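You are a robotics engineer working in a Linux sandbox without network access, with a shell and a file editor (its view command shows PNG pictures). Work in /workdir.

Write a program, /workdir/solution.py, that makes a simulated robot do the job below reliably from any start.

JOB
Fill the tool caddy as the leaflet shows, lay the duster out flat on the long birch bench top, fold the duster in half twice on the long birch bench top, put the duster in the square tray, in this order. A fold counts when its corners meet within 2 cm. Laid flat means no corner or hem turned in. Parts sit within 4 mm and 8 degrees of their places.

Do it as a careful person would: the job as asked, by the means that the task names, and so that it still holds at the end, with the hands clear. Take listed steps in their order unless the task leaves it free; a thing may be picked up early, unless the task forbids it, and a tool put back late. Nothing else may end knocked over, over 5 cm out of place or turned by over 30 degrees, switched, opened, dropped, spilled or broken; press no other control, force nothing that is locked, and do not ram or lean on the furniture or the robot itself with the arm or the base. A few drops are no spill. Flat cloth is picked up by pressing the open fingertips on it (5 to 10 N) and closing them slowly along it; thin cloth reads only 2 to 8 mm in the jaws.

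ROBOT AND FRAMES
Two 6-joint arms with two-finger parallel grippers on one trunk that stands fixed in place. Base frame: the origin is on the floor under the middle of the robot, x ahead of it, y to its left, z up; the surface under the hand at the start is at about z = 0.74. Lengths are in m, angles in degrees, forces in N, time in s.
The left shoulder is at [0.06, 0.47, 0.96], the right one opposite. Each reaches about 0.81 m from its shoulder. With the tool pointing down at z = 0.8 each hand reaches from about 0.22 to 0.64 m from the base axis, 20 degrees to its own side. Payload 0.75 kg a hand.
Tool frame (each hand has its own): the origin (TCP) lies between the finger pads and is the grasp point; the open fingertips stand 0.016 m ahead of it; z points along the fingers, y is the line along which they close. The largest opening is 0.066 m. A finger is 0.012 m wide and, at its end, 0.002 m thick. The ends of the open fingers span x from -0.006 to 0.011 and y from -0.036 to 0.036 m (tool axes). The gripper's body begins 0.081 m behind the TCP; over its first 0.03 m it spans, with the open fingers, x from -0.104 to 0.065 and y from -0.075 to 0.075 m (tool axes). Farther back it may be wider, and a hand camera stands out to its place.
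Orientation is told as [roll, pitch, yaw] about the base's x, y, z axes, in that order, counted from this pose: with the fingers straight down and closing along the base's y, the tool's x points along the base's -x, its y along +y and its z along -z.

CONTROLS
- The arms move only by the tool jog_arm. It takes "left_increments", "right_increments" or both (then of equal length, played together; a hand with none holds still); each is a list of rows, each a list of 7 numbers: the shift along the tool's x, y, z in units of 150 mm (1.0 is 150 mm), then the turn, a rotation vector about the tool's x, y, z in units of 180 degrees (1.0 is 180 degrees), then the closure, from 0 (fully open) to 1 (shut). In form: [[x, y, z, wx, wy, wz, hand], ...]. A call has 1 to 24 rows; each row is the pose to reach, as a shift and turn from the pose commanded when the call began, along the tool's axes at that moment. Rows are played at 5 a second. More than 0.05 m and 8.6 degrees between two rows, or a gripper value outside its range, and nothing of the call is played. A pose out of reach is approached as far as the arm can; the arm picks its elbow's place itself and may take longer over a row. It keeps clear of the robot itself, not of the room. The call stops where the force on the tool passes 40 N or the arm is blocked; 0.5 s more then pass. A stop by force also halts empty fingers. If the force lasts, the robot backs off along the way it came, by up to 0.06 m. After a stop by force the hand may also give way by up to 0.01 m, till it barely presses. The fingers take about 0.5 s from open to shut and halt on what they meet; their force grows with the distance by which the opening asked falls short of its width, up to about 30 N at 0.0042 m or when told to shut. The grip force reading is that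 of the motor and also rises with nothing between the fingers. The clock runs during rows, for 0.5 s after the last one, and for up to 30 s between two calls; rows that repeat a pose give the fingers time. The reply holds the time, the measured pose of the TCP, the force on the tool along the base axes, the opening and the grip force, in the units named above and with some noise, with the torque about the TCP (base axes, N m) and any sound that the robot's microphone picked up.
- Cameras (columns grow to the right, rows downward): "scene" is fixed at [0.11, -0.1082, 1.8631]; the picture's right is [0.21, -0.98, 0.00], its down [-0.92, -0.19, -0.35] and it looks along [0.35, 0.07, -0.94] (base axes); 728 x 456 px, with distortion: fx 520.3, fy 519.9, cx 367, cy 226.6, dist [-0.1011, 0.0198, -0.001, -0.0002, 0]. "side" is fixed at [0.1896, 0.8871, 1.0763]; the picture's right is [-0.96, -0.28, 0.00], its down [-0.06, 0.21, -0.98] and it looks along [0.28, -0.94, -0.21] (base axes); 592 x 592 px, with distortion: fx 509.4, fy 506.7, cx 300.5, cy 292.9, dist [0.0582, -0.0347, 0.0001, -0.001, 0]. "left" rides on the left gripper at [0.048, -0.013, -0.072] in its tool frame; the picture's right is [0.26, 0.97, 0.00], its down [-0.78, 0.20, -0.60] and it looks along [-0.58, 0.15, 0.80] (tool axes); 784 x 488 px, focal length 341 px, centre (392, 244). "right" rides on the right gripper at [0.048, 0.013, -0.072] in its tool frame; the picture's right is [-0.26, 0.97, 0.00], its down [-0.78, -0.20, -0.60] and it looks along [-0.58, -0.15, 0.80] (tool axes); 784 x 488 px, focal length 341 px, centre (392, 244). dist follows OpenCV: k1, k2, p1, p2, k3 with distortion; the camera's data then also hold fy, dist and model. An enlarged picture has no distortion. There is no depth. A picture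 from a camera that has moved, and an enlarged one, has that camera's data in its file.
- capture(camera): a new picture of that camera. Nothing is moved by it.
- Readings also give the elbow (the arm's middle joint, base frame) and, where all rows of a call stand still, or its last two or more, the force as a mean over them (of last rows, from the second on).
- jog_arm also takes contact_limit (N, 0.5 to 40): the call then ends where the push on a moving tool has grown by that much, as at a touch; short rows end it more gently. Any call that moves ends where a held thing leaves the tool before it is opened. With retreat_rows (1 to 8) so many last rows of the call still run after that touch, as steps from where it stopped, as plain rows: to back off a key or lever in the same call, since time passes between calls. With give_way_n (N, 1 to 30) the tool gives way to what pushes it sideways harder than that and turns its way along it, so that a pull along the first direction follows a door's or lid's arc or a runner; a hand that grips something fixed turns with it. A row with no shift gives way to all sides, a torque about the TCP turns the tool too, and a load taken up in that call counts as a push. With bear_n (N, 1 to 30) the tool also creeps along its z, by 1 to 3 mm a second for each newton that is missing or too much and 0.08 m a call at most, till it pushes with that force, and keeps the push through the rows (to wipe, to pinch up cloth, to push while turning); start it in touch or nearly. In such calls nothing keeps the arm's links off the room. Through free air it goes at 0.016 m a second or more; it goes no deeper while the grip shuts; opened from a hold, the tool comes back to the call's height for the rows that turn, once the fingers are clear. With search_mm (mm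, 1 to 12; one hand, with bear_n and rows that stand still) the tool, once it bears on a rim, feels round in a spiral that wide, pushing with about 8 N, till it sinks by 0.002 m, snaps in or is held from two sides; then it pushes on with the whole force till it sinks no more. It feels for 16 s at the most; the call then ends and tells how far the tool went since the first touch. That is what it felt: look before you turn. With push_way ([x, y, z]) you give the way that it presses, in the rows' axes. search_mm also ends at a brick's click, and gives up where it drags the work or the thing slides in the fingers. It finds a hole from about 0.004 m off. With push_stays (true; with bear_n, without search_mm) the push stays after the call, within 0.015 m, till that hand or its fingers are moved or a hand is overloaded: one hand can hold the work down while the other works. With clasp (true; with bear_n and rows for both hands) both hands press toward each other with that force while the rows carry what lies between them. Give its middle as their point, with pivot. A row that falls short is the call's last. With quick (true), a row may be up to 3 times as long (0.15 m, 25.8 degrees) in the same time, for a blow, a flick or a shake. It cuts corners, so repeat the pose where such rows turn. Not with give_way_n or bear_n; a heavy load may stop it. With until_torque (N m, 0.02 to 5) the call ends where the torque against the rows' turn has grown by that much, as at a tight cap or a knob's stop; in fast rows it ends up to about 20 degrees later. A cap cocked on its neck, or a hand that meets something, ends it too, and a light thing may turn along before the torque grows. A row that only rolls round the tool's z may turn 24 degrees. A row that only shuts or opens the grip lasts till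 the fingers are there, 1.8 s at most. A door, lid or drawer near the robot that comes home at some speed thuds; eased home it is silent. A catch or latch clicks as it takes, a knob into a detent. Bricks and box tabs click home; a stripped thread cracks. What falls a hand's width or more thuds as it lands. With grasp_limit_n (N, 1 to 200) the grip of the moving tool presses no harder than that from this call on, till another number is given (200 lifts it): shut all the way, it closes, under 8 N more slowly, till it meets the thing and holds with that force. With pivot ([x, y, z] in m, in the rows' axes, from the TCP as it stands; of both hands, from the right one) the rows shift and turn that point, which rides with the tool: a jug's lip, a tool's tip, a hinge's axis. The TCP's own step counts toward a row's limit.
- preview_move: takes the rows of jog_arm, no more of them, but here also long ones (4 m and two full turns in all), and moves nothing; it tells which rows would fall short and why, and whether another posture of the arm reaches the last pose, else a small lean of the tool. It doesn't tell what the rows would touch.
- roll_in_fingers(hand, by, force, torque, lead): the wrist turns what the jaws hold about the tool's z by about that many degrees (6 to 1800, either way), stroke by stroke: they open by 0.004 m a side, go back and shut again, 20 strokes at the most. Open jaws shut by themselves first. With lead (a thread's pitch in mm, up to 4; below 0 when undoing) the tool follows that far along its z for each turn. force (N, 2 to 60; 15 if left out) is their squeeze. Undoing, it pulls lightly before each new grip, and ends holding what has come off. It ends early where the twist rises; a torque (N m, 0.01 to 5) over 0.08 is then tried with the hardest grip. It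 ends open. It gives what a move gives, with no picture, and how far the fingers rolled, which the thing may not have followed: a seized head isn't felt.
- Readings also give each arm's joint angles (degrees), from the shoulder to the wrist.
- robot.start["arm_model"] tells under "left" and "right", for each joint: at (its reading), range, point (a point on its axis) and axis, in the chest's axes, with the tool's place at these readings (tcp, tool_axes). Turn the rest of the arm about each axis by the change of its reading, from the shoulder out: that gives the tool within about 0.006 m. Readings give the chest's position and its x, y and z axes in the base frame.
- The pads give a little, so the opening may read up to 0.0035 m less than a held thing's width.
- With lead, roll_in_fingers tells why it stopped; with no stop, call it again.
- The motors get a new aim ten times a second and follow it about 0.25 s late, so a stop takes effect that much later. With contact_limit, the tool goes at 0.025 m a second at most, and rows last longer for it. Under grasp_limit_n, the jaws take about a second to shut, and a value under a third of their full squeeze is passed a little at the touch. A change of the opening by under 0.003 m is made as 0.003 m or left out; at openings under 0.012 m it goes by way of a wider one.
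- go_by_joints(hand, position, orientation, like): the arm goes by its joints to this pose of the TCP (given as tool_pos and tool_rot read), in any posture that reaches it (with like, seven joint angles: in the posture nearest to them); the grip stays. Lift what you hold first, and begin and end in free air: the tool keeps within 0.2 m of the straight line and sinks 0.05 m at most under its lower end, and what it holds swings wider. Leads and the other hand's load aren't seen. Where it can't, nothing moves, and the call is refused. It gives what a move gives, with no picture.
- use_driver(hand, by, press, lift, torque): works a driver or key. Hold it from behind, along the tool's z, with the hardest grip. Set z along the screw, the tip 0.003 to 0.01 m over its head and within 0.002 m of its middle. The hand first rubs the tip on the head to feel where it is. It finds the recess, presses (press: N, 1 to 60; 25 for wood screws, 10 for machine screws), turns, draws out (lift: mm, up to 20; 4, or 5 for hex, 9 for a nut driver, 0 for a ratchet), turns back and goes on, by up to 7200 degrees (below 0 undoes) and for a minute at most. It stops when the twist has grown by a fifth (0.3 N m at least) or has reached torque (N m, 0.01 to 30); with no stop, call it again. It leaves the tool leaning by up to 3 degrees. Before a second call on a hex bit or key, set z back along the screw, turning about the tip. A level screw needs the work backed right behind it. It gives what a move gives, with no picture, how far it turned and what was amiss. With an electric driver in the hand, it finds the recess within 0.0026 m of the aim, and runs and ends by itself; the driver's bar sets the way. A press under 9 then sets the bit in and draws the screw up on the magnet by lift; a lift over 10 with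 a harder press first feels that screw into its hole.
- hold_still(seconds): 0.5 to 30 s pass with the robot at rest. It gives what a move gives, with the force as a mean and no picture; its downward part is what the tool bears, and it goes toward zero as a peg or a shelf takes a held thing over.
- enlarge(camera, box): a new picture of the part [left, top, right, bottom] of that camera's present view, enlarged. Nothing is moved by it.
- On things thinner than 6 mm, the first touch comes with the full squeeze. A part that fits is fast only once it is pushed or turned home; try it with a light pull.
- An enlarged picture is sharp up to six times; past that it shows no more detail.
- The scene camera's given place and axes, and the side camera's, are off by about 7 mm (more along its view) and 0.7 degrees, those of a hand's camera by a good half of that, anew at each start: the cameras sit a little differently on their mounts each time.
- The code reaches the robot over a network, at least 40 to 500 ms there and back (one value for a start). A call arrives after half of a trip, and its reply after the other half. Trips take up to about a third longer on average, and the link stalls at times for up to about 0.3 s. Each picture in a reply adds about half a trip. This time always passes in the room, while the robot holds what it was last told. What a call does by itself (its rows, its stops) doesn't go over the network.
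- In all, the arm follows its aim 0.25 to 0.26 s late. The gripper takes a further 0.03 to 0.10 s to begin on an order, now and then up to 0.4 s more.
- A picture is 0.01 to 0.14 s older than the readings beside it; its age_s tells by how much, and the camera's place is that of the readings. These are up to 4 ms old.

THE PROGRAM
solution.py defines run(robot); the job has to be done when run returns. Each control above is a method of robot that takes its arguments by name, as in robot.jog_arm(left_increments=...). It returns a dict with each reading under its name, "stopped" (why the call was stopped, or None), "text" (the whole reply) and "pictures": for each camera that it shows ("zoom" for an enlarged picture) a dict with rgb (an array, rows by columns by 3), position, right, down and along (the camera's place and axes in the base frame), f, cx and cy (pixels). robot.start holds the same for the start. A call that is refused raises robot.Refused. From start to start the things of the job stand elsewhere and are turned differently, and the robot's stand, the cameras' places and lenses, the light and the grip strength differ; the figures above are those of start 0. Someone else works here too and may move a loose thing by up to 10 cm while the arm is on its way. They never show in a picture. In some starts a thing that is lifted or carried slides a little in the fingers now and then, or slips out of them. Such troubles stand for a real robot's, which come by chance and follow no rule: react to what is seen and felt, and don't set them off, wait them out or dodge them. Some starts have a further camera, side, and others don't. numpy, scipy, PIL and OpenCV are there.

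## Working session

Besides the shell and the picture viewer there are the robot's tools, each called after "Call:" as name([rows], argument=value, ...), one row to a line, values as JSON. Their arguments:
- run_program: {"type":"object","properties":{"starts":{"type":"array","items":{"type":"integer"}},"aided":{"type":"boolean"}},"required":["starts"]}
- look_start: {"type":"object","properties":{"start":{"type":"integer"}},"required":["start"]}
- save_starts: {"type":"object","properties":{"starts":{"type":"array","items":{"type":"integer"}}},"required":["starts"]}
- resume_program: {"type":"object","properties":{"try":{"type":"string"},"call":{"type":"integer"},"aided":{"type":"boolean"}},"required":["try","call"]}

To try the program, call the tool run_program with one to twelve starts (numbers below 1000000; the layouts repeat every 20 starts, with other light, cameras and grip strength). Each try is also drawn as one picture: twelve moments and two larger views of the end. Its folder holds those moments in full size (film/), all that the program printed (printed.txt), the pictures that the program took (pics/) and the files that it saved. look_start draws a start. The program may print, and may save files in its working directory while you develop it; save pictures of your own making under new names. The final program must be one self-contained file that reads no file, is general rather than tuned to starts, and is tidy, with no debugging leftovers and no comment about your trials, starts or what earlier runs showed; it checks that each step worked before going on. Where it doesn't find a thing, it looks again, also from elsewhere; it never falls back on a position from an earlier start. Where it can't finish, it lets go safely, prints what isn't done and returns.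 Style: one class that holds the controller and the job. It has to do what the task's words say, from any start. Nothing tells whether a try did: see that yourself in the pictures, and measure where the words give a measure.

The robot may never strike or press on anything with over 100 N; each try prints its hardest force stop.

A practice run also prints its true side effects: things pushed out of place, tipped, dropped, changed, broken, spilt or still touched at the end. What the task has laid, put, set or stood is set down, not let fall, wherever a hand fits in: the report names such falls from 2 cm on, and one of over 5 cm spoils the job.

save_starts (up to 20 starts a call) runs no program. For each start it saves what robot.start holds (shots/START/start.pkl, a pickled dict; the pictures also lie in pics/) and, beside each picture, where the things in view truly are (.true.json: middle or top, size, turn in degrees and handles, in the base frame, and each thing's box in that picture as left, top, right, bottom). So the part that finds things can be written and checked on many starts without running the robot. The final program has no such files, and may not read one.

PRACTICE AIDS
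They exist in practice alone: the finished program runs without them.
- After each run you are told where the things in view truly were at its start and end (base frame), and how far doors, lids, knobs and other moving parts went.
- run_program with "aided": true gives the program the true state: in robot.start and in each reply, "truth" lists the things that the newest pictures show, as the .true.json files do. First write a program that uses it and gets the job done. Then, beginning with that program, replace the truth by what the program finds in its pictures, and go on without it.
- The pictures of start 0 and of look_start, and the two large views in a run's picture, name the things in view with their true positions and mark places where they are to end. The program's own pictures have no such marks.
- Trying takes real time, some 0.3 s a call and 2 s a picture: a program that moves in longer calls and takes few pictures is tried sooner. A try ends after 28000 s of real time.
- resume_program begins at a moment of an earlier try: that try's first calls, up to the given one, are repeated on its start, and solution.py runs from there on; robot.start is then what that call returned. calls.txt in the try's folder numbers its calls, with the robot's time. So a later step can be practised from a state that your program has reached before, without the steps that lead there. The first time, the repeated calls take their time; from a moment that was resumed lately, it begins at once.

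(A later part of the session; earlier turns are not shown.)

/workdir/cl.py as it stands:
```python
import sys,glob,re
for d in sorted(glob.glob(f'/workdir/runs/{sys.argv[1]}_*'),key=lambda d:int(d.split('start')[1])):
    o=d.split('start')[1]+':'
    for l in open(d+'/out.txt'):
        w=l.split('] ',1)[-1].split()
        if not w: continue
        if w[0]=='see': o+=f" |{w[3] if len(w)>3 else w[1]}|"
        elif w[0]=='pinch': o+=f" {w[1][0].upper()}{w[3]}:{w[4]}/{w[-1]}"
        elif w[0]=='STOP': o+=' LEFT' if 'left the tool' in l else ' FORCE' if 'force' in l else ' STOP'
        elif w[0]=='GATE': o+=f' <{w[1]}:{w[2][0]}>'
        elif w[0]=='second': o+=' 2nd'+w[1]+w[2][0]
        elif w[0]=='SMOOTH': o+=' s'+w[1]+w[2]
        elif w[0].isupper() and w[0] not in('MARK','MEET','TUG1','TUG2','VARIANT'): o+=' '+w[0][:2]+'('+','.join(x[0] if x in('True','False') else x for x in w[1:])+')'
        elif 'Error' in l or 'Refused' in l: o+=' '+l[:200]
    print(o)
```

Call:
run_program(starts=[186,194,149,151,152,155,156,157,158,159,181,188], aided=true)

```text
start 186: the program ran to its end; ended at 1859 s after 753 calls; force stops 0; side effects: none; picture: runs/077_start186/film.png
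truly, at the start (base frame, m): parts tube middle [0.314, 0.009, 0.783], turned -95.0 degrees; parts tube middle [0.426, -0.036, 0.753], turned 178.0 degrees; parts tube middle [0.378, 0.215, 0.783], turned -90.0 degrees; parts tube middle [0.367, 0.049, 0.783], turned -32.0 degrees; gear oil dropper middle [0.316, 0.17, 0.789], turned -140.0 degrees; round pin punch middle [0.38, 0.13, 0.791], turned -90.0 degrees; duster middle [0.41, -0.145, 0.757], its own corners [[0.466, -0.09, 0.741], [0.503, -0.16, 0.747], [0.332, -0.159, 0.741], [0.33, -0.105, 0.747]], 24% lying open; long birch bench top top [0.62, -0.16, 0.74], turned -90.0 degrees; square tray top [0.387, -0.447, 0.744], turned -95.0 degrees; caddy board middle [0.4, 0.13, 0.744], turned -90.0 degrees; tool caddy middle [0.485, 0.13, 0.766], turned -90.0 degrees
truly, at the end (base frame, m): parts tube middle [0.509, 0.187, 0.793], turned -80.0 degrees; parts tube middle [0.508, 0.13, 0.793], turned 15.0 degrees; parts tube middle [0.508, 0.074, 0.793], turned -59.0 degrees; parts tube middle [0.463, 0.186, 0.793], turned -2.0 degrees; gear oil dropper middle [0.462, 0.13, 0.799], turned -90.0 degrees; round pin punch middle [0.462, 0.074, 0.801], turned -59.0 degrees; duster middle [0.385, -0.16, 0.746], its own corners [[0.495, -0.282, 0.741], [0.339, -0.282, 0.741], [0.366, -0.047, 0.766], [0.464, 0.001, 0.741]], 57% lying open; long birch bench top top [0.62, -0.16, 0.74], turned -90.0 degrees; square tray top [0.387, -0.447, 0.744], turned -95.0 degrees; square tray middle [0.387, -0.447, 0.752], turned -95.0 degrees; caddy leaflet middle [0.807, -0.006, 0.873], turned -102.0 degrees; tool caddy middle [0.485, 0.131, 0.766], turned -90.0 degrees; teal t-shirt middle [0.593, -0.661, 0.772], its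 own corners (two of the hem, then the upper outer ends) [[0.514, -0.665, 0.741], [0.586, -0.657, 0.741], [0.642, -0.759, 0.741], [0.538, -0.584, 0.741]], the middle of its top edge [0.677, -0.683, 0.745], 21% lying open; caddy board middle [0.4, 0.131, 0.744], turned -90.0 degrees

start 194: the program ran to its end; ended at 1885 s after 805 calls; force stops 0; side effects: none; picture: runs/077_start194/film.png
truly, at the start (base frame, m): parts tube middle [0.368, 0.063, 0.783], turned 85.0 degrees; parts tube middle [0.289, 0.106, 0.783], turned 83.0 degrees; parts tube middle [0.347, 0.23, 0.783], turned 162.0 degrees; parts tube middle [0.283, 0.186, 0.783], turned -70.0 degrees; gear oil dropper middle [0.295, 0.26, 0.789], turned -90.0 degrees; round pin punch middle [0.38, 0.18, 0.791], turned -90.0 degrees; duster middle [0.436, -0.062, 0.757], its own corners [[0.527, -0.024, 0.743], [0.533, -0.096, 0.762], [0.347, -0.064, 0.742], [0.462, 0.015, 0.752]], 26% lying open; long birch bench top top [0.62, -0.11, 0.74], turned -90.0 degrees; square tray top [0.371, -0.391, 0.744], turned -90.0 degrees; caddy board middle [0.4, 0.18, 0.744], turned -90.0 degrees; tool caddy middle [0.485, 0.18, 0.766], turned -90.0 degrees; square tray middle [0.371, -0.391, 0.752], turned -90.0 degrees
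truly, at the end (base frame, m): parts tube middle [0.509, 0.237, 0.793], turned 100.0 degrees; parts tube middle [0.509, 0.18, 0.793], turned 83.0 degrees; parts tube middle [0.508, 0.123, 0.793], turned 172.0 degrees; parts tube middle [0.463, 0.235, 0.793], turned -25.0 degrees; gear oil dropper middle [0.463, 0.18, 0.799], turned -90.0 degrees; round pin punch middle [0.463, 0.124, 0.801], turned -59.0 degrees; duster middle [0.353, -0.388, 0.75], its own corners [[0.38, -0.325, 0.748], [0.375, -0.314, 0.764], [0.394, -0.302, 0.76], [0.402, -0.303, 0.745]], 25% lying open; long birch bench top top [0.62, -0.11, 0.74], turned -90.0 degrees; square tray top [0.371, -0.391, 0.744], turned -90.0 degrees; caddy board middle [0.4, 0.18, 0.744], turned -90.0 degrees; square tray middle [0.371, -0.391, 0.752], turned -90.0 degrees

start 149: the program ran to its end; ended at 1630 s after 792 calls; force stops 0; side effects: none; picture: runs/077_start149/film.png
truly, at the start (base frame, m): parts tube middle [0.403, 0.04, 0.783], turned 117.0 degrees; parts tube middle [0.352, -0.028, 0.783], turned 76.0 degrees; parts tube middle [0.428, 0.165, 0.783], turned -90.0 degrees; parts tube middle [0.362, 0.103, 0.783], turned -80.0 degrees; gear oil dropper middle [0.345, 0.16, 0.789], turned -90.0 degrees; round pin punch middle [0.43, 0.08, 0.791], turned -90.0 degrees; duster middle [0.467, -0.222, 0.756], its own corners [[0.545, -0.196, 0.741], [0.555, -0.277, 0.752], [0.388, -0.206, 0.741], [0.409, -0.164, 0.742]], 24% lying open; long birch bench top top [0.67, -0.21, 0.74], turned -90.0 degrees; square tray top [0.421, -0.509, 0.744], turned -84.0 degrees; caddy board middle [0.45, 0.08, 0.744], turned -90.0 degrees; tool caddy middle [0.535, 0.08, 0.766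], turned -90.0 degrees
truly, at the end (base frame, m): parts tube middle [0.557, 0.138, 0.793], turned 56.0 degrees; parts tube middle [0.555, 0.081, 0.793], turned 89.0 degrees; parts tube middle [0.555, 0.025, 0.793], turned -46.0 degrees; parts tube middle [0.512, 0.138, 0.793], turned -66.0 degrees; gear oil dropper middle [0.511, 0.083, 0.799], turned -2.0 degrees; round pin punch middle [0.508, 0.027, 0.801], turned -30.0 degrees; duster middle [0.339, -0.191, 0.744], its own corners [[0.328, -0.067, 0.761], [0.346, -0.35, 0.754], [0.395, -0.333, 0.746], [0.393, -0.054, 0.741]], 45% lying open; long birch bench top top [0.67, -0.21, 0.74], turned -90.0 degrees; square tray top [0.422, -0.509, 0.744], turned -84.0 degrees; caddy board middle [0.448, 0.085, 0.744], turned -92.0 degrees; tool caddy middle [0.533, 0.082, 0.766], turned -92.0 degrees

start 151: the program ran to its end; ended at 1646 s after 777 calls; force stops 0; side effects: none; picture: runs/077_start151/film.png
truly, at the start (base frame, m): parts tube middle [0.348, 0.016, 0.783], turned -157.0 degrees; parts tube middle [0.345, -0.04, 0.783], turned -42.0 degrees; parts tube middle [0.412, 0.039, 0.783], turned -115.0 degrees; parts tube middle [0.396, 0.119, 0.783], turned 161.0 degrees; gear oil dropper middle [0.342, 0.121, 0.789], turned -170.0 degrees; round pin punch middle [0.43, 0.08, 0.791], turned -90.0 degrees; duster middle [0.506, -0.161, 0.757], its own corners [[0.592, -0.12, 0.742], [0.601, -0.201, 0.748], [0.452, -0.119, 0.741], [0.499, -0.068, 0.741]], 24% lying open; long birch bench top top [0.67, -0.21, 0.74], turned -90.0 degrees; square tray top [0.42, -0.495, 0.744], turned -81.0 degrees; caddy board middle [0.45, 0.08, 0.744], turned -90.0 degrees; tool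 caddy middle [0.535, 0.08, 0.766], turned -90.0 degrees
truly, at the end (base frame, m): parts tube middle [0.557, 0.136, 0.793], turned -142.0 degrees; parts tube middle [0.558, 0.079, 0.793], turned 3.0 degrees; parts tube middle [0.558, 0.024, 0.793], turned -175.0 degrees; parts tube middle [0.513, 0.137, 0.793], turned 159.0 degrees; gear oil dropper middle [0.512, 0.081, 0.799], turned -91.0 degrees; round pin punch middle [0.511, 0.025, 0.801], turned -90.0 degrees; duster middle [0.392, -0.208, 0.742], its own corners [[0.256, -0.064, 0.752], [0.255, -0.345, 0.726], [0.519, -0.364, 0.741], [0.515, -0.072, 0.741]], 91% lying open; long birch bench top top [0.67, -0.21, 0.74], turned -90.0 degrees; square tray top [0.42, -0.495, 0.744], turned -81.0 degrees; square tray middle [0.42, -0.495, 0.752], turned -81.0 degrees; caddy board middle [0.45, 0.08, 0.744], turned -90.0 degrees; tool caddy middle [0.535, 0.08, 0.766], turned -90.0 degrees

start 152: the program ran to its end; ended at 1543 s after 657 calls; force stops 0; side effects: none; picture: runs/077_start152/film.png
truly, at the start (base frame, m): parts tube middle [0.384, 0.014, 0.783], turned 81.0 degrees; parts tube middle [0.297, 0.017, 0.783], turned -141.0 degrees; parts tube middle [0.35, 0.18, 0.783], turned 149.0 degrees; parts tube middle [0.33, 0.123, 0.783], turned 171.0 degrees; gear oil dropper middle [0.298, 0.187, 0.789], turned 136.0 degrees; round pin punch middle [0.38, 0.13, 0.791], turned -90.0 degrees; duster middle [0.438, -0.137, 0.756], its own corners [[0.518, -0.096, 0.741], [0.529, -0.178, 0.742], [0.359, -0.121, 0.741], [0.365, -0.094, 0.748]], 26% lying open; long birch bench top top [0.62, -0.16, 0.74], turned -90.0 degrees; square tray top [0.386, -0.472, 0.744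], turned -90.0 degrees; caddy board middle [0.4, 0.13, 0.744], turned -90.0 degrees; tool caddy middle [0.485, 0.13, 0.766], turned -90.0 degrees; square tray middle [0.386, -0.472, 0.752], turned -90.0 degrees
truly, at the end (base frame, m): parts tube middle [0.507, 0.185, 0.793], turned 96.0 degrees; parts tube middle [0.507, 0.129, 0.793], turned -96.0 degrees; parts tube middle [0.509, 0.073, 0.793], turned 134.0 degrees; parts tube middle [0.463, 0.185, 0.793], turned 171.0 degrees; gear oil dropper middle [0.462, 0.13, 0.799], turned -180.0 degrees; round pin punch middle [0.463, 0.074, 0.801], turned -60.0 degrees; duster middle [0.367, -0.465, 0.751], its own corners [[0.413, -0.374, 0.759], [0.41, -0.383, 0.746], [0.415, -0.378, 0.745], [0.418, -0.389, 0.755]], 25% lying open; long birch bench top top [0.62, -0.16, 0.74], turned -90.0 degrees; square tray top [0.386, -0.472, 0.744], turned -90.0 degrees; caddy board middle [0.4, 0.13, 0.744], turned -90.0 degrees

start 155: the program ran to its end; ended at 1591 s after 700 calls; force stops 0; side effects: none; picture: runs/077_start155/film.png
truly, at the start (base frame, m): parts tube middle [0.342, 0.026, 0.783], turned 41.0 degrees; parts tube middle [0.408, 0.056, 0.783], turned 52.0 degrees; parts tube middle [0.397, 0.187, 0.783], turned 45.0 degrees; parts tube middle [0.336, 0.124, 0.783], turned -142.0 degrees; gear oil dropper middle [0.306, 0.189, 0.789], turned 144.0 degrees; round pin punch middle [0.38, 0.13, 0.791], turned -90.0 degrees; duster middle [0.373, -0.152, 0.756], its own corners [[0.437, -0.13, 0.741], [0.472, -0.191, 0.754], [0.26, -0.169, 0.741], [0.294, -0.119, 0.746]], 25% lying open; long birch bench top top [0.62, -0.16, 0.74], turned -90.0 degrees; square tray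 top [0.384, -0.467, 0.744], turned -90.0 degrees; caddy board middle [0.4, 0.13, 0.744], turned -90.0 degrees; tool caddy middle [0.485, 0.13, 0.766], turned -90.0 degrees
truly, at the end (base frame, m): parts tube middle [0.509, 0.186, 0.793], turned 55.0 degrees; parts tube middle [0.508, 0.13, 0.793], turned 36.0 degrees; parts tube middle [0.509, 0.074, 0.793], turned 45.0 degrees; parts tube middle [0.463, 0.185, 0.793], turned -143.0 degrees; gear oil dropper middle [0.463, 0.129, 0.799], turned -180.0 degrees; round pin punch middle [0.462, 0.073, 0.801], turned -60.0 degrees; duster middle [0.368, -0.463, 0.748], its own corners [[0.419, -0.375, 0.745], [0.405, -0.38, 0.755], [0.41, -0.374, 0.756], [0.413, -0.378, 0.753]], 26% lying open; long birch bench top top [0.62, -0.16, 0.74], turned -90.0 degrees; square tray top [0.384, -0.467, 0.744], turned -90.0 degrees; caddy board middle [0.4, 0.13, 0.744], turned -90.0 degrees

start 156: the program ran to its end; ended at 1505 s after 694 calls; force stops 0; side effects: none; picture: runs/077_start156/film.png
truly, at the start (base frame, m): parts tube middle [0.333, -0.042, 0.754], turned -9.0 degrees; parts tube middle [0.317, 0.079, 0.783], turned 49.0 degrees; parts tube middle [0.297, 0.169, 0.783], turned 165.0 degrees; parts tube middle [0.297, 0.127, 0.783], turned -90.0 degrees; gear oil dropper middle [0.395, 0.186, 0.789], turned 140.0 degrees; round pin punch middle [0.38, 0.13, 0.791], turned -90.0 degrees; duster middle [0.341, -0.137, 0.756], its own corners [[0.417, -0.098, 0.741], [0.425, -0.179, 0.744], [0.264, -0.121, 0.741], [0.315, -0.044, 0.741]], 25% lying open; long birch bench top top [0.62, -0.16, 0.74], turned -90.0 degrees; square tray top [0.388, -0.447, 0.744], turned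 -86.0 degrees; caddy board middle [0.4, 0.13, 0.744], turned -90.0 degrees; tool caddy middle [0.485, 0.13, 0.766], turned -90.0 degrees
truly, at the end (base frame, m): parts tube middle [0.508, 0.186, 0.793], turned 42.0 degrees; parts tube middle [0.508, 0.13, 0.793], turned 63.0 degrees; parts tube middle [0.507, 0.075, 0.793], turned -150.0 degrees; parts tube middle [0.463, 0.186, 0.793], turned -91.0 degrees; gear oil dropper middle [0.463, 0.13, 0.799], turned -180.0 degrees; round pin punch middle [0.461, 0.075, 0.801], turned -61.0 degrees; duster middle [0.431, -0.107, 0.744], its own corners [[0.501, -0.036, 0.741], [0.508, -0.069, 0.741], [0.503, -0.039, 0.744], [0.502, -0.037, 0.741]], 27% lying open; long birch bench top top [0.62, -0.16, 0.74], turned -90.0 degrees; square tray top [0.388, -0.446, 0.744], turned -86.0 degrees; caddy board middle [0.4, 0.13, 0.744], turned -90.0 degrees

start 157: the program ran to its end; ended at 1344 s after 635 calls; force stops 0; side effects: none; picture: runs/077_start157/film.png
truly, at the start (base frame, m): parts tube middle [0.319, 0.119, 0.783], turned -170.0 degrees; parts tube middle [0.392, 0.042, 0.783], turned -174.0 degrees; parts tube middle [0.382, 0.176, 0.783], turned -149.0 degrees; parts tube middle [0.295, 0.212, 0.783], turned -180.0 degrees; gear oil dropper middle [0.439, 0.009, 0.789], turned -91.0 degrees; round pin punch middle [0.38, 0.13, 0.791], turned -90.0 degrees; duster middle [0.384, -0.145, 0.756], its own corners [[0.461, -0.101, 0.741], [0.472, -0.18, 0.746], [0.295, -0.151, 0.741], [0.346, -0.06, 0.741]], 27% lying open; long birch bench top top [0.62, -0.16, 0.74], turned -90.0 degrees; square tray top [0.396, -0.446, 0.744], turned -91.0 degrees; caddy board middle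 [0.4, 0.13, 0.744], turned -90.0 degrees; tool caddy middle [0.485, 0.13, 0.766], turned -90.0 degrees; square tray middle [0.396, -0.446, 0.752], turned -91.0 degrees
truly, at the end (base frame, m): parts tube middle [0.508, 0.187, 0.793], turned -156.0 degrees; parts tube middle [0.508, 0.131, 0.793], turned -175.0 degrees; parts tube middle [0.508, 0.077, 0.793], turned -135.0 degrees; parts tube middle [0.464, 0.188, 0.793], turned -150.0 degrees; gear oil dropper middle [0.463, 0.132, 0.799], turned -1.0 degrees; round pin punch middle [0.461, 0.076, 0.801], turned -61.0 degrees; duster middle [0.387, -0.139, 0.745], its own corners [[0.453, 0.039, 0.759], [0.502, -0.213, 0.742], [0.296, -0.319, 0.741], [0.38, -0.071, 0.741]], 74% lying open; long birch bench top top [0.62, -0.16, 0.74], turned -90.0 degrees; square tray top [0.396, -0.446, 0.744], turned -91.0 degrees; square tray middle [0.396, -0.446, 0.752], turned -91.0 degrees; caddy board middle [0.4, 0.134, 0.744], turned -91.0 degrees; tool caddy middle [0.485, 0.132, 0.766], turned -91.0 degrees

start 158: the program ran to its end; ended at 1461 s after 695 calls; force stops 0; side effects: none; picture: runs/077_start158/film.png
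truly, at the start (base frame, m): parts tube middle [0.334, -0.035, 0.783], turned -153.0 degrees; parts tube middle [0.433, 0.136, 0.783], turned 107.0 degrees; parts tube middle [0.506, -0.036, 0.783], turned -27.0 degrees; parts tube middle [0.338, 0.042, 0.783], turned -116.0 degrees; gear oil dropper middle [0.37, 0.123, 0.789], turned -20.0 degrees; round pin punch middle [0.43, 0.08, 0.791], turned -90.0 degrees; duster middle [0.431, -0.129, 0.755], its own corners [[0.532, -0.114, 0.741], [0.51, -0.195, 0.742], [0.354, -0.085, 0.741], [0.46, -0.035, 0.756]], 28% lying open; long birch bench top top [0.67, -0.21, 0.74], turned -90.0 degrees; square tray top [0.394, -0.496, 0.744], turned -92.0 degrees; caddy board middle [0.45, 0.08, 0.744], turned -90.0 degrees; tool caddy middle [0.535, 0.08, 0.766], turned -90.0 degrees
truly, at the end (base frame, m): parts tube middle [0.557, 0.137, 0.793], turned -139.0 degrees; parts tube middle [0.557, 0.08, 0.793], turned 137.0 degrees; parts tube middle [0.556, 0.026, 0.793], turned -13.0 degrees; parts tube middle [0.512, 0.138, 0.793], turned -87.0 degrees; gear oil dropper middle [0.511, 0.082, 0.799], turned -1.0 degrees; round pin punch middle [0.51, 0.026, 0.801], turned -92.0 degrees; duster middle [0.348, -0.225, 0.745], its own corners [[0.357, -0.066, 0.775], [0.327, -0.342, 0.758], [0.43, -0.381, 0.741], [0.397, -0.123, 0.741]], 52% lying open; long birch bench top top [0.67, -0.21, 0.74], turned -90.0 degrees; square tray top [0.394, -0.496, 0.744], turned -92.0 degrees; caddy board middle [0.449, 0.082, 0.744], turned -91.0 degrees; tool caddy middle [0.534, 0.081, 0.766], turned -91.0 degrees; square tray middle [0.394, -0.496, 0.752], turned -92.0 degrees; caddy leaflet middle [0.859, -0.087, 0.873],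 turned -81.0 degrees

start 159: the program ran to its end; ended at 1493 s after 664 calls; force stops 0; side effects: none; picture: runs/077_start159/film.png
truly, at the start (base frame, m): parts tube middle [0.397, 0.016, 0.783], turned 26.0 degrees; parts tube middle [0.404, 0.069, 0.783], turned -34.0 degrees; parts tube middle [0.395, 0.198, 0.783], turned 137.0 degrees; parts tube middle [0.321, 0.124, 0.783], turned 44.0 degrees; gear oil dropper middle [0.309, 0.176, 0.789], turned -42.0 degrees; round pin punch middle [0.38, 0.13, 0.791], turned -90.0 degrees; duster middle [0.441, -0.182, 0.757], its own corners [[0.494, -0.121, 0.741], [0.534, -0.187, 0.743], [0.351, -0.224, 0.741], [0.398, -0.108, 0.741]], 27% lying open; long birch bench top top [0.62, -0.16, 0.74], turned -90.0 degrees; square tray top [0.373, -0.478, 0.744], turned -92.0 degrees; caddy board middle [0.4, 0.13, 0.744], turned -90.0 degrees; tool caddy middle [0.485, 0.13, 0.766], turned -90.0 degrees
truly, at the end (base frame, m): parts tube middle [0.508, 0.189, 0.793], turned 36.0 degrees; parts tube middle [0.508, 0.133, 0.793], turned -19.0 degrees; parts tube middle [0.508, 0.077, 0.793], turned 152.0 degrees; parts tube middle [0.461, 0.189, 0.793], turned 59.0 degrees; gear oil dropper middle [0.462, 0.134, 0.799], turned 1.0 degrees; round pin punch middle [0.462, 0.077, 0.801], turned -61.0 degrees; duster middle [0.344, -0.219, 0.746], its own corners [[0.474, -0.359, 0.741], [0.29, -0.261, 0.741], [0.288, -0.025, 0.741], [0.293, -0.253, 0.741]], 37% lying open; long birch bench top top [0.62, -0.16, 0.74], turned -90.0 degrees; square tray top [0.373, -0.478, 0.744], turned -92.0 degrees; square tray middle [0.373, -0.478, 0.752], turned -92.0 degrees; caddy board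 middle [0.399, 0.135, 0.744], turned -90.0 degrees; tool caddy middle [0.484, 0.134, 0.766], turned -90.0 degrees

start 181: the program ran to its end; ended at 1502 s after 700 calls; force stops 2, the hardest at 48 N; side effects: none; picture: runs/077_start181/film.png
truly, at the start (base frame, m): parts tube middle [0.434, 0.011, 0.783], turned -151.0 degrees; parts tube middle [0.343, -0.004, 0.783], turned -90.0 degrees; parts tube middle [0.396, 0.151, 0.783], turned -112.0 degrees; parts tube middle [0.347, 0.077, 0.783], turned -90.0 degrees; gear oil dropper middle [0.441, 0.16, 0.789], turned -109.0 degrees; round pin punch middle [0.43, 0.08, 0.791], turned -90.0 degrees; duster middle [0.527, -0.224, 0.756], its own corners [[0.594, -0.164, 0.741], [0.623, -0.238, 0.744], [0.456, -0.224, 0.741], [0.489, -0.137, 0.741]], 26% lying open; long birch bench top top [0.67, -0.21, 0.74], turned -90.0 degrees; square tray top [0.396, -0.528, 0.744], turned -92.0 degrees; caddy board middle [0.45, 0.08, 0.744], turned -90.0 degrees; tool caddy middle [0.535, 0.08, 0.766], turned -90.0 degrees
truly, at the end (base frame, m): parts tube middle [0.558, 0.136, 0.793], turned -136.0 degrees; parts tube middle [0.558, 0.079, 0.793], turned -75.0 degrees; parts tube middle [0.557, 0.024, 0.793], turned -157.0 degrees; parts tube middle [0.512, 0.135, 0.793], turned -59.0 degrees; gear oil dropper middle [0.513, 0.079, 0.799], turned -89.0 degrees; round pin punch middle [0.513, 0.023, 0.801], turned -30.0 degrees; duster middle [0.336, -0.205, 0.747], its own corners [[0.298, -0.364, 0.75], [0.299, -0.359, 0.756], [0.367, -0.097, 0.743], [0.365, -0.127, 0.741]], 33% lying open; long birch bench top top [0.67, -0.21, 0.74], turned -90.0 degrees; square tray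 top [0.396, -0.528, 0.744], turned -92.0 degrees; square tray middle [0.396, -0.528, 0.752], turned -92.0 degrees; caddy board middle [0.45, 0.08, 0.744], turned -90.0 degrees; tool caddy middle [0.535, 0.08, 0.766], turned -90.0 degrees

start 188: the program ran to its end; ended at 1685 s after 777 calls; force stops 0; side effects: none; picture: runs/077_start188/film.png
truly, at the start (base frame, m): parts tube middle [0.401, -0.006, 0.783], turned 46.0 degrees; parts tube middle [0.343, -0.087, 0.753], turned 0.0 degrees; parts tube middle [0.346, 0.003, 0.783], turned -117.0 degrees; parts tube middle [0.382, 0.097, 0.783], turned 54.0 degrees; gear oil dropper middle [0.375, 0.147, 0.789], turned 102.0 degrees; round pin punch middle [0.43, 0.08, 0.791], turned -90.0 degrees; duster middle [0.524, -0.227, 0.756], its own corners [[0.589, -0.19, 0.741], [0.619, -0.264, 0.745], [0.446, -0.213, 0.741], [0.498, -0.139, 0.741]], 25% lying open; long birch bench top top [0.67, -0.21, 0.74], turned -90.0 degrees; square tray top [0.413, -0.492, 0.744], turned -94.0 degrees; caddy board middle [0.45, 0.08, 0.744], turned -90.0 degrees; tool caddy middle [0.535, 0.08, 0.766], turned -90.0 degrees
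truly, at the end (base frame, m): parts tube middle [0.559, 0.136, 0.793], turned 61.0 degrees; parts tube middle [0.558, 0.08, 0.793], turned -85.0 degrees; parts tube middle [0.558, 0.025, 0.793], turned -147.0 degrees; parts tube middle [0.513, 0.136, 0.793], turned 84.0 degrees; gear oil dropper middle [0.512, 0.081, 0.799], turned 179.0 degrees; round pin punch middle [0.513, 0.024, 0.801], turned -29.0 degrees; duster middle [0.337, -0.233, 0.746], its own corners [[0.359, -0.081, 0.746], [0.326, -0.337, 0.741], [0.426, -0.377, 0.757], [0.401, -0.113, 0.741]], 48% lying open; long birch bench top top [0.67, -0.21, 0.74], turned -90.0 degrees; square tray top [0.414, -0.492, 0.744], turned -94.0 degrees; caddy board middle [0.45, 0.08, 0.744], turned -90.0 degrees; tool caddy middle [0.535, 0.08, 0.766], turned -90.0 degrees; square tray middle [0.414, -0.492, 0.752], turned -94.0 degrees
```

```bash
cd /workdir; python fo.py 077 | cut -c1-260; python cl.py 077 | sed -E 's/[LR][0-9]:[0-9]+\/[0-9.]+ //g; s/LEFT //g; s/\(([0-9.-]+)[^)]*\)/(\1)/g' | cut -c1-900
```

```text
149/536 hems [11 15] u [158 158] d [12 4] adv [27 29] u2 [135 140] raw1 L15,-9,13 R14,-11,3 pre1 L14,-14,0 R8,-11,-3 [295 148 296 148] [3 3 6 6] [5 9] PASS
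      hem 30 296 u 149 adv 22 u2 139 raw2 29 pre2 30 (13,-17,1 14,-27,1 4,-22,2) [152 150 151 149] [5 2 3 4] [11 3] PASS
      put_aw 17 (-6,1,1 -10,-3,2 -17,2,3) [142 148 150 153] [4 2 5 6] [12 4] PASS
151/382 hems [16 13] u [158 162] d [12 10] adv [28 32] u2 [134 128] raw1 L-32,11,22 R-5,-21,5 pre1 L-20,4,20 R-4,-8,5 [303 135 295 146] [3 6 6 6] [12 9] FAIL
151/465 hems [6 5] u [151 137] d [7 12] adv [15 10] u2 [143 131] raw1 L-8,-7,-2 R21,-14,2 pre1 L-8,-7,-1 R20,-16,2 [300 149 302 146] [3 6 16 10] [11 15] FAIL
151/548 hems [26 18] fold L-280,12,5 R-293,3,2 [293 297 296 285] [14 3 6 6] [5 5]
151/563 hems [14 22] u [149 143] d [8 0] adv [14 12] u2 [144 137] raw1 L-4,0,13 R5,-14,16 pre1 L4,-2,6 R9,-13,6 [298 139 288 146] [6 5 10 1] [4 10] FAIL
152/295 hems [7 17] u [160 154] d [4 9] adv [27 26] u2 [132 146] raw1 L-9,-4,17 R4,-10,9 pre1 L-3,-5,1 R5,-8,1 [293 149 293 147] [4 2 6 4] [5 6] PASS
      hem 27 293 u 147 adv 20 u2 141 raw2 102 pre2 44 (-2,-6,1 -27,-35,0 -1,-9,12) fold_a 45 (-1,-6,0 -28,-35,0 1,-8,3) [152 153 169 153] [8 5 3 24] [22 6] [152 153 169 153] [8 5 3 24] [22 4] FAIL
152/522 hems [1 29] fold L-273,11,10 R-276,-3,9 [287 280 295 283] [10 3 4 3] [2 1] FAIL
152/550 hems [9 11] u [151 144] d [12 -4] adv [16 14] u2 [136 145] raw1 L-7,7,1 R6,-8,2 pre1 L-6,6,1 R4,-7,1 [300 151 287 149] [4 5 6 5] [9 7] PASS
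      hem 29 292 u 145 adv 17 u2 134 raw2 87 pre2 88 (-3,4,1 4,-6,14 -62,51,25) [150 158 154 157] [10 5 2 5] [3 12] PASS
      put_aw 16 (-5,5,1 -2,-4,14 3,11,10) [142 143 152 149] [10 3 2 5] [21 6] FAIL
155/294 fold L-275,41,-4 R-287,39,0 [294 294 291 296] [11 3 6 8] [5 0]
155/309 hems [20 22] u [146 147] d [11 -0] adv [13 15] u2 [142 144] raw1 L2,9,-5 R4,-1,5 pre1 L7,9,-9 R3,0,4 [299 148 294 151] [3 4 5 7] [5 4] PASS
      hem 28 294 u 155 adv 29 u2 132 raw2 37 pre2 29 (8,9,-3 -9,17,19 5,12,5) fold_a 33 (9,9,-3 -16,20,15 9,12,4) [156 153 151 151] [15 8 5 11] [23 13] [156 153 151 151] [15 8 5 11] [23 2] FAIL
155/603 hems [7 22] u [162 151] d [10 1] adv [29 24] u2 [145 142] raw1 L-12,2,15 R10,-2,0 pre1 L-9,2,10 R10,-2,0 [301 150 296 148] [3 5 5 4] [7 4] PASS
      hem 28 296 u 152 adv 26 u2 139 raw2 23 pre2 14 (-6,0,4 -3,-8,10 -10,-5,9) [153 152 151 151] [4 3 4 5] [9 2] PASS
      put_aw 18 (-6,3,8 -9,-1,11 -14,5,10) [143 148 147 152] [5 5 3 3] [11 3] PASS
156/325 hems [8 9] u [157 146] d [6 -1] adv [23 18] u2 [149 139] raw1 L-3,-5,1 R7,-2,0 pre1 L-2,-6,1 R9,-3,0 fold L-2,-6,1 R9,-3,0 [300 146 297 148] [4 6 6 5] [3 3] PASS
      hem 37 303 u 154 adv 28 u2 138 raw2 25 pre2 18 (-5,-5,1 -2,-7,2 -4,11,3) fold_a 17 (-5,-5,1 -1,-7,2 0,10,4) [151 153 157 152] [3 4 4 3] [18 10] PASS
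      put_aw 23 (-7,0,1 -3,1,2 2,21,3) [147 142 156 145] [6 2 2 3] [22 18] FAIL
156/598 hems [10 6] u [141 146] d [12 -0] adv [9 13] u2 [142 146] raw1 L-2,12,4 R2,1,4 pre1 L-1,1,5 R3,-1,2 [287 149 284 148] [6 3 5 2] [3 5] PASS
      hem 32 297 u 142 adv 14 u2 149 raw2 24 pre2 30 (2,2,0 1,2,3 4,30,3) fold_a 35 (1,2,0 2,4,3 7,34,0) [149 157 159 162] [3 4 3 13] [26 16] [149 157 159 162] [3 4 3 13] [26 3] FAIL
157/465 hems [9 20] u [152 135] d [2 4] adv [16 10] u2 [152 121] raw1 L2,1,6 R-37,-21,23 pre1 L0,-4,3 R5,-54,0 [299 136 291 150] [5 10 13 3] [2 28] FAIL
158/476 hems [25 18] fold L-293,15,5 R-283,9,-2 [288 291 291 296] [7 3 7 3] [1 4]
158/494 hems [9 5] u [148 149] d [2 2] adv [15 18] u2 [146 140] raw1 L-4,-5,0 R14,-11,12 pre1 L-8,-8,0 R13,-11,8 [298 148 294 148] [4 4 8 8] [6 5] PASS
      hem 29 295 u 162 adv 37 u2 139 raw2 44 pre2 48 (-5,-4,0 -40,-26,6 -33,9,3) fold_a 32 (-7,-3,0 -20,-17,18 -29,10,4) [159 153 156 149] [14 4 3 19] [30 23] [159 153 156 149] [14 4 3 19] [30 2] FAIL
159/417 hems [12 0] u [153 149] d [6 -5] adv [20 19] u2 [145 130] raw1 L-12,-7,17 R19,-10,0 pre1 L-10,-14,1 R19,-10,0 [296 146 296 146] [4 2 10 7] [11 8] PASS
      hem 38 305 u 156 adv 30 u2 137 raw2 31 pre2 21 (-12,-12,3 -2,-9,7 -12,4,16) fold_a 18 (-10,-13,3 0,-9,7 -9,1,15) [152 152 157 152] [4 3 4 5] [14 15] PASS
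      put_aw 25 (-12,-7,3 -5,0,10 -10,15,15) [147 137 154 145] [7 6 5 8] [22 21] FAIL
181/293 u [138 147] d [12 3] adv [10 14] u2 [134 137] raw1 L1,11,19 R-34,-5,2 pre1 L6,3,9 R-21,-1,2 [306 138 294 149] [5 6 6 4] [3 22] FAIL
181/395 hems [13 1] u [149 146] d [4 1] adv [15 15] u2 [146 139] raw1 L-10,6,11 R7,-9,11 pre1 L-3,1,6 R8,-5,7 [300 144 291 145] [5 4 6 2] [2 3] PASS
      hem 29 292 u 145 adv 17 u2 141 raw2 22 pre2 12 (-2,0,1 4,3,1 -3,1,10) [152 151 150 152] [7 4 3 5] [4 14] PASS
      put_aw 16 (-10,0,2 -7,3,2 -11,7,10) [143 145 145 144] [9 2 3 2] [8 11] PASS
188/444 hems [14 20] u [160 159] d [3 5] adv [29 31] u2 [144 139] raw1 L7,5,1 R4,-4,0 pre1 L7,4,0 R2,-1,0 [293 150 288 152] [2 3 4 5] [3 0] PASS
      hem 28 298 u 152 adv 25 u2 137 raw2 122 pre2 117 (6,4,0 2,-18,17 -72,72,4) [157 155 156 152] [12 4 6 4] [2 13] PASS
      put_aw 114 (1,4,1 -6,-14,12 -55,89,9) [151 143 158 141] [8 5 5 8] [3 6] put_aw 117 (1,4,1 -7,-12,17 -60,92,6) [155 144 157 139] [9 5 5 9] [4 8] FAIL
188/629 hems [7 9] u [150 157] d [-3 5] adv [19 25] u2 [145 143] raw1 L-1,-2,3 R-16,-17,23 pre1 L1,-4,2 R-1,-7,15 [292 148 299 151] [4 4 5 5] [4 6] PASS
      hem 34 302 u 155 adv 29 u2 135 raw2 24 pre2 22 (1,-3,1 4,-16,0 9,3,9) fold_a 20 (1,-3,1 4,-16,0 9,2,7) [153 157 164 158] [14 6 6 8] [20 24] [153 157 164 158] [14 6 6 8] [20 4] FAIL
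194/681 hems [-6 14] u [148 149] d [5 6] adv [15 17] u2 [135 148] raw1 L-18,16,3 R-4,-14,4 pre1 L-20,13,4 R-2,-12,1 [298 147 292 146] [4 2 5 5] [14 8] PASS
      hem 34 297 u 150 adv 23 u2 139 raw2 52 pre2 31 (-24,8,2 -26,-5,16 -10,-13,12) fold_a 27 (-26,4,2 -20,-11,12 -7,-15,6) [151 152 152 150] [10 6 5 10] [9 15] PASS
      put_aw 35 (-22,22,3 -27,11,19 -8,-1,15) [141 145 146 146] [7 2 3 4] [7 10] PASS
149: |0.24| DR(0.7) |0.44| SP(1.6) |0.71| FE(1.4) |0.47| |0.47| DR(1.3) |0.37| DR(1.2) |0.4| SP(1.7) |0.53| SP(1.0) |0.77| FE(1.3) |0.46| s33 |0.47| DR(1.1) |0.28| DR(1.4) |0.41| SP(1.2) |0.42| SP(1.3) |0.68| SP(2.0) |0.95| SL(43) |0.94| s00 |0.94| s03 |0.94| s30 |0.95| |0.95| |0.49| |0.49| |0.49| PA(fold_away) |0.25| |0.26| |0.26| PA(fold_across) |0.26| PA(put_away) DO() |0.26| |0.26| DR(0.8) |0.29| DR(1.2) |0.35| SP(2.0) |0.43| SP(1.7) |0.92| SL(58) |0.92| s12 |0.93| s21 |0.93| s10 |0.93| s01 |0.93| SP(3.0) |0.97| SL(53) |0.97| FE(2.5) |0.45| s22 s33
151: |0.24| DR(0.8) |0.54| SP(1.6) |0.49| |0.49| DR(1.3) |0.37| SP(1.4) |0.35| SP(1.7) |0.89| SL(58) |0.96| s22 |0.96| s33 |0.96| |0.96| |0.5| |0.49| |0.49| FA(fold_away) |0.49| SP(2.5) |0.98| SL(46) |0.97| |0.97| |0.49| |0.49| |0.5| FA(fold_away) |0.5| SP(2.3) |0.99| SL(38) |0.98| |0.97| |0.48| |0.48| |0.47| FA(fold_away) |0.47| SP(2.5) |0.56| SP(1.0) |0.3| DR(0.9) |0.4| SP(1.5) |0.57| |0.57| SP(2.5) |0.84| SL(33) |0.8| s12 |0.77| s03 |0.86| s21 |0.86| s30 |0.89| SP(3.0) R1:15/2.0
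152: |0.26| DR(1.1) |0.33| DR(1.2) |0.38| SP(2.4) |0.62| SP(1.8) |0.97| s03 |0.97| |0.5| |0.5| |0.5| PA(fold_away) |0.25| |0.26| |0.26| FA(fold_across) |0.26| DR(0.9) |0.25| DR(1.0) |0.23| DR(1.1) |0.31| DR(1.1) |0.33| SP(1.7) |0.65| FE(1.5) |0.5| |0.5| SP(2.9) |0.95| s03 |0.97| s00 |0.97| s30 |0.97| |0.94| FA(fold_away) |0.94| SL(27) |0.94| s00 |0.95| |0.51| |0.49| |0.49| PA(fold_away) |0.5| |0.26| |0.26| |0.27| |0.27| PA(fold_across) |0.25| FA(put_away)
155: |0.25| DR(0.9) |0.52| SP(1.9) |0.58| |0.58| SP(2.7) |0.99| SL(30) |0.97| s00 |0.97| |0.98| |0.49| |0.5| |0.51| PA(fold_away) |0.25| |0.27| |0.26| |0.26| FA(fold_across) |0.26| DR(0.4) |0.22| DR(1.1) |0.33| SP(2.4) |0.5| SP(2.5) |0.99| SL(23) |0.98| s22 |0.99| FE(2.8) |0.61| s22 |0.61| SP(1.8) |0.99| SL(19) |0.97| s11 |0.97| FE(2.5) |0.6| s33 |0.6| SP(3.0) |0.99| |0.51| |0.51| |0.51| PA(fold_away) |0.26| |0.26| |0.26| PA(fold_across) |0.26| PA(put_away) DO() |0.26|
156: |0.25| DR(1.1) |0.42| SP(2.6) |0.52| SP(2.9) |0.98| SL(18) |0.97| s00 |0.97| |0.98| |0.51| |0.5| |0.5| PA(fold_away) |0.52| |0.27| |0.26| |0.27| |0.27| PA(fold_across) |0.25| FA(put_away) |0.25| DR(1.1) |0.3| DR(0.9) |0.36| SP(0.9) |0.59| DR(0.9) |0.41| SP(1.7) |0.72| DR(0.8) |0.46| SP(1.9) |0.57| SP(2.3) |0.97| SL(13) |0.97| s22 |0.97| |0.49| |0.48| |0.48| PA(fold_away) |0.51| |0.26| |0.26| |0.27| |0.27| FA(fold_across)
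157: |0.27| DR(1.0) |0.42| SP(1.7) |0.44| DR(1.2) |0.45| SP(3.1) |0.65| DR(1.1) |0.34| SP(2.1) |0.38| SP(0.2) |0.49| |0.49| SP(2.0) |0.94| SL(19) |0.94| s22 |0.94| s23 |0.94| FE(2.4) |0.57| s22 |0.57| SP(2.2) |0.96| s11 |0.95| |0.46| BA(76) |0.47| |0.48| FA(fold_away) |0.48| SP(3.0) |0.53| SP(2.1) |0.68| SP(1.1) |0.64| SP(1.1) |0.64| SP(1.5) R2:20/1.4
158: |0.28| DR(0.9) |0.35| SP(1.2) |0.42| SP(1.4) |0.62| DR(1.1) |0.45| SP(2.1) |0.55| SP(1.8) |0.43| DR(0.9) |0.37| SP(2.2) |0.38| SP(1.8) |0.96| SL(36) |0.96| s22 |0.96| |0.96| |0.5| |0.51| |0.5| PA(fold_away) |0.25| |0.26| |0.28| |0.27| FA(fold_across) |0.27| DR(0.5) |0.27| DR(1.1) |0.47| SP(1.9) |0.97| SL(48) |0.95| s03 |0.95| s11 |0.95| s33 |0.96| s30 |0.97| FE(2.7) |0.52| s33
159: |0.27| DR(0.9) |0.49| SP(2.0) |0.59| SP(1.6) |0.6| SP(1.3) |0.68| |0.68| SP(2.6) |0.64| |0.64| SP(2.6) |0.98| FE(2.8) |0.59| s33 |0.58| SP(2.3) |0.98| SL(16) |0.98| s22 |0.98| |0.51| |0.52| |0.49| PA(fold_away) |0.51| |0.26| |0.27| |0.27| |0.27| PA(fold_across) |0.25| FA(put_away) |0.25| DR(0.6) |0.25| DR(1.2) |0.46| SP(1.8) |0.4| DR(1.0) |0.41| SP(1.8) |0.4| DR(0.8) |0.43| SP(1.5) R1:41/3.5
181: |0.26| DR(0.8) |0.51| SP(2.2) |0.63| SP(2.6) |0.95| SL(64) |0.96| s22 |0.96| |0.97| |0.48| |0.48| |0.48| FA(fold_away) |0.48| DR(1.4) |0.42| SP(2.0) |0.86| SL(37) |0.87| s12 |0.95| FORCE FORCE |0.48| |0.49| |0.49| PA(fold_away) |0.25| |0.26| |0.26| PA(fold_across) |0.25| PA(put_away) DO() |0.25| |0.25| DR(0.9) |0.29| DR(1.0) |0.3| DR(1.1) |0.32| DR(0.7) |0.32| DR(1.2) |0.32| DR(1.2) |0.31| DR(1.9) |0.32| DR(1.0) |0.31| DR(1.2) |0.34| SP(1.6) |0.33| DR(0.6) |0.31| DR(1.4) |0.34| SP(1.7) R1:15/2.0
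186: |0.24| DR(0.4) |0.33| SP(1.7) |0.55| FE(1.0) |0.58| |0.58| SP(2.6) |0.82| SL(26) |0.79| s12 |0.85| s03 |0.86| s22 |0.86| s11 |0.86| s21 |0.86| FE(1.6) |0.58| s22 s33 |0.58| SP(2.0) |0.62| |0.62| SP(2.3) |0.86| s12 |0.87| s03 |0.88| s00 |0.88| s22 |0.87| s21 |0.87| FE(1.9) |0.62| s22 |0.62| FE(1.4) |0.63| s22 |0.64| FE(0.3) |0.63| s22 s33 |0.63| SP(1.6) |0.63| s33 |0.63| SP(2.7) |0.95| SL(14) |0.94| s12 |0.93| s00 |0.93| s22 |0.93| s21 |0.94| FE(2.3) |0.95| s00 |0.94| s22 |0.94| s12 |0.93| s21 |0.93| FE(2.4) |0.65| s22 |0.65| SP(1.2) |0.8| SL(59) |0.79| s12 |0.8| s11 |0.79| s22 |0.8| s21 |0.8| s10 |0.8| s01 |0.81| FE(1.3) |0.56| s22
188: |0.25| DR(0.8) |0.38| SP(1.7) |0.66| DR(1.1) |0.41| SP(2.3) |0.87| SL(35) |0.96| s33 |0.97| SP(2.6) |0.96| SL(46) |0.97| FE(2.6) |0.46| s33 |0.46| SP(1.9) |0.91| SL(54) |0.98| s00 |0.98| |0.99| |0.99| |0.51| |0.49| |0.49| PA(fold_away) |0.5| |0.27| |0.27| |0.28| |0.28| PA(fold_across) |0.25| |0.26| FA(put_away) |0.26| DR(0.8) |0.39| SP(1.7) |0.39| SP(1.7) |0.86| SL(41) |0.86| s12 |0.94| |0.49| |0.49| |0.49| PA(fold_away) |0.5| |0.28| |0.27| |0.28| |0.28| FA(fold_across) |0.28| DR(0.6) |0.58| SP(1.8) |0.48| s33
194: |0.26| DR(0.5) |0.44| SP(1.0) |0.62| |0.62| SP(2.4) |0.95| SL(31) |0.93| s03 |0.95| s00 |0.94| s23 |0.94| FE(2.4) |0.59| |0.59| SP(2.7) |0.69| s33 |0.68| SP(1.9) |0.63| |0.63| SP(2.0) |0.68| s33 |0.68| SP(2.0) |0.64| |0.64| SP(1.9) |0.95| SL(13) |0.96| s00 |0.97| s11 |0.97| FE(2.6) |0.64| s33 |0.63| SP(2.0) |0.64| s33 |0.64| SP(2.1) |0.72| s33 |0.71| SP(1.7) |0.96| SL(25) |0.94| s03 |0.94| s00 |0.95| s11 |0.95| s23 |0.94| |0.97| |0.49| |0.51| |0.5| PA(fold_away) |0.49| |0.25| |0.25| |0.25| |0.25| PA(fold_across) |0.25| PA(put_away) DO() |0.25|
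```

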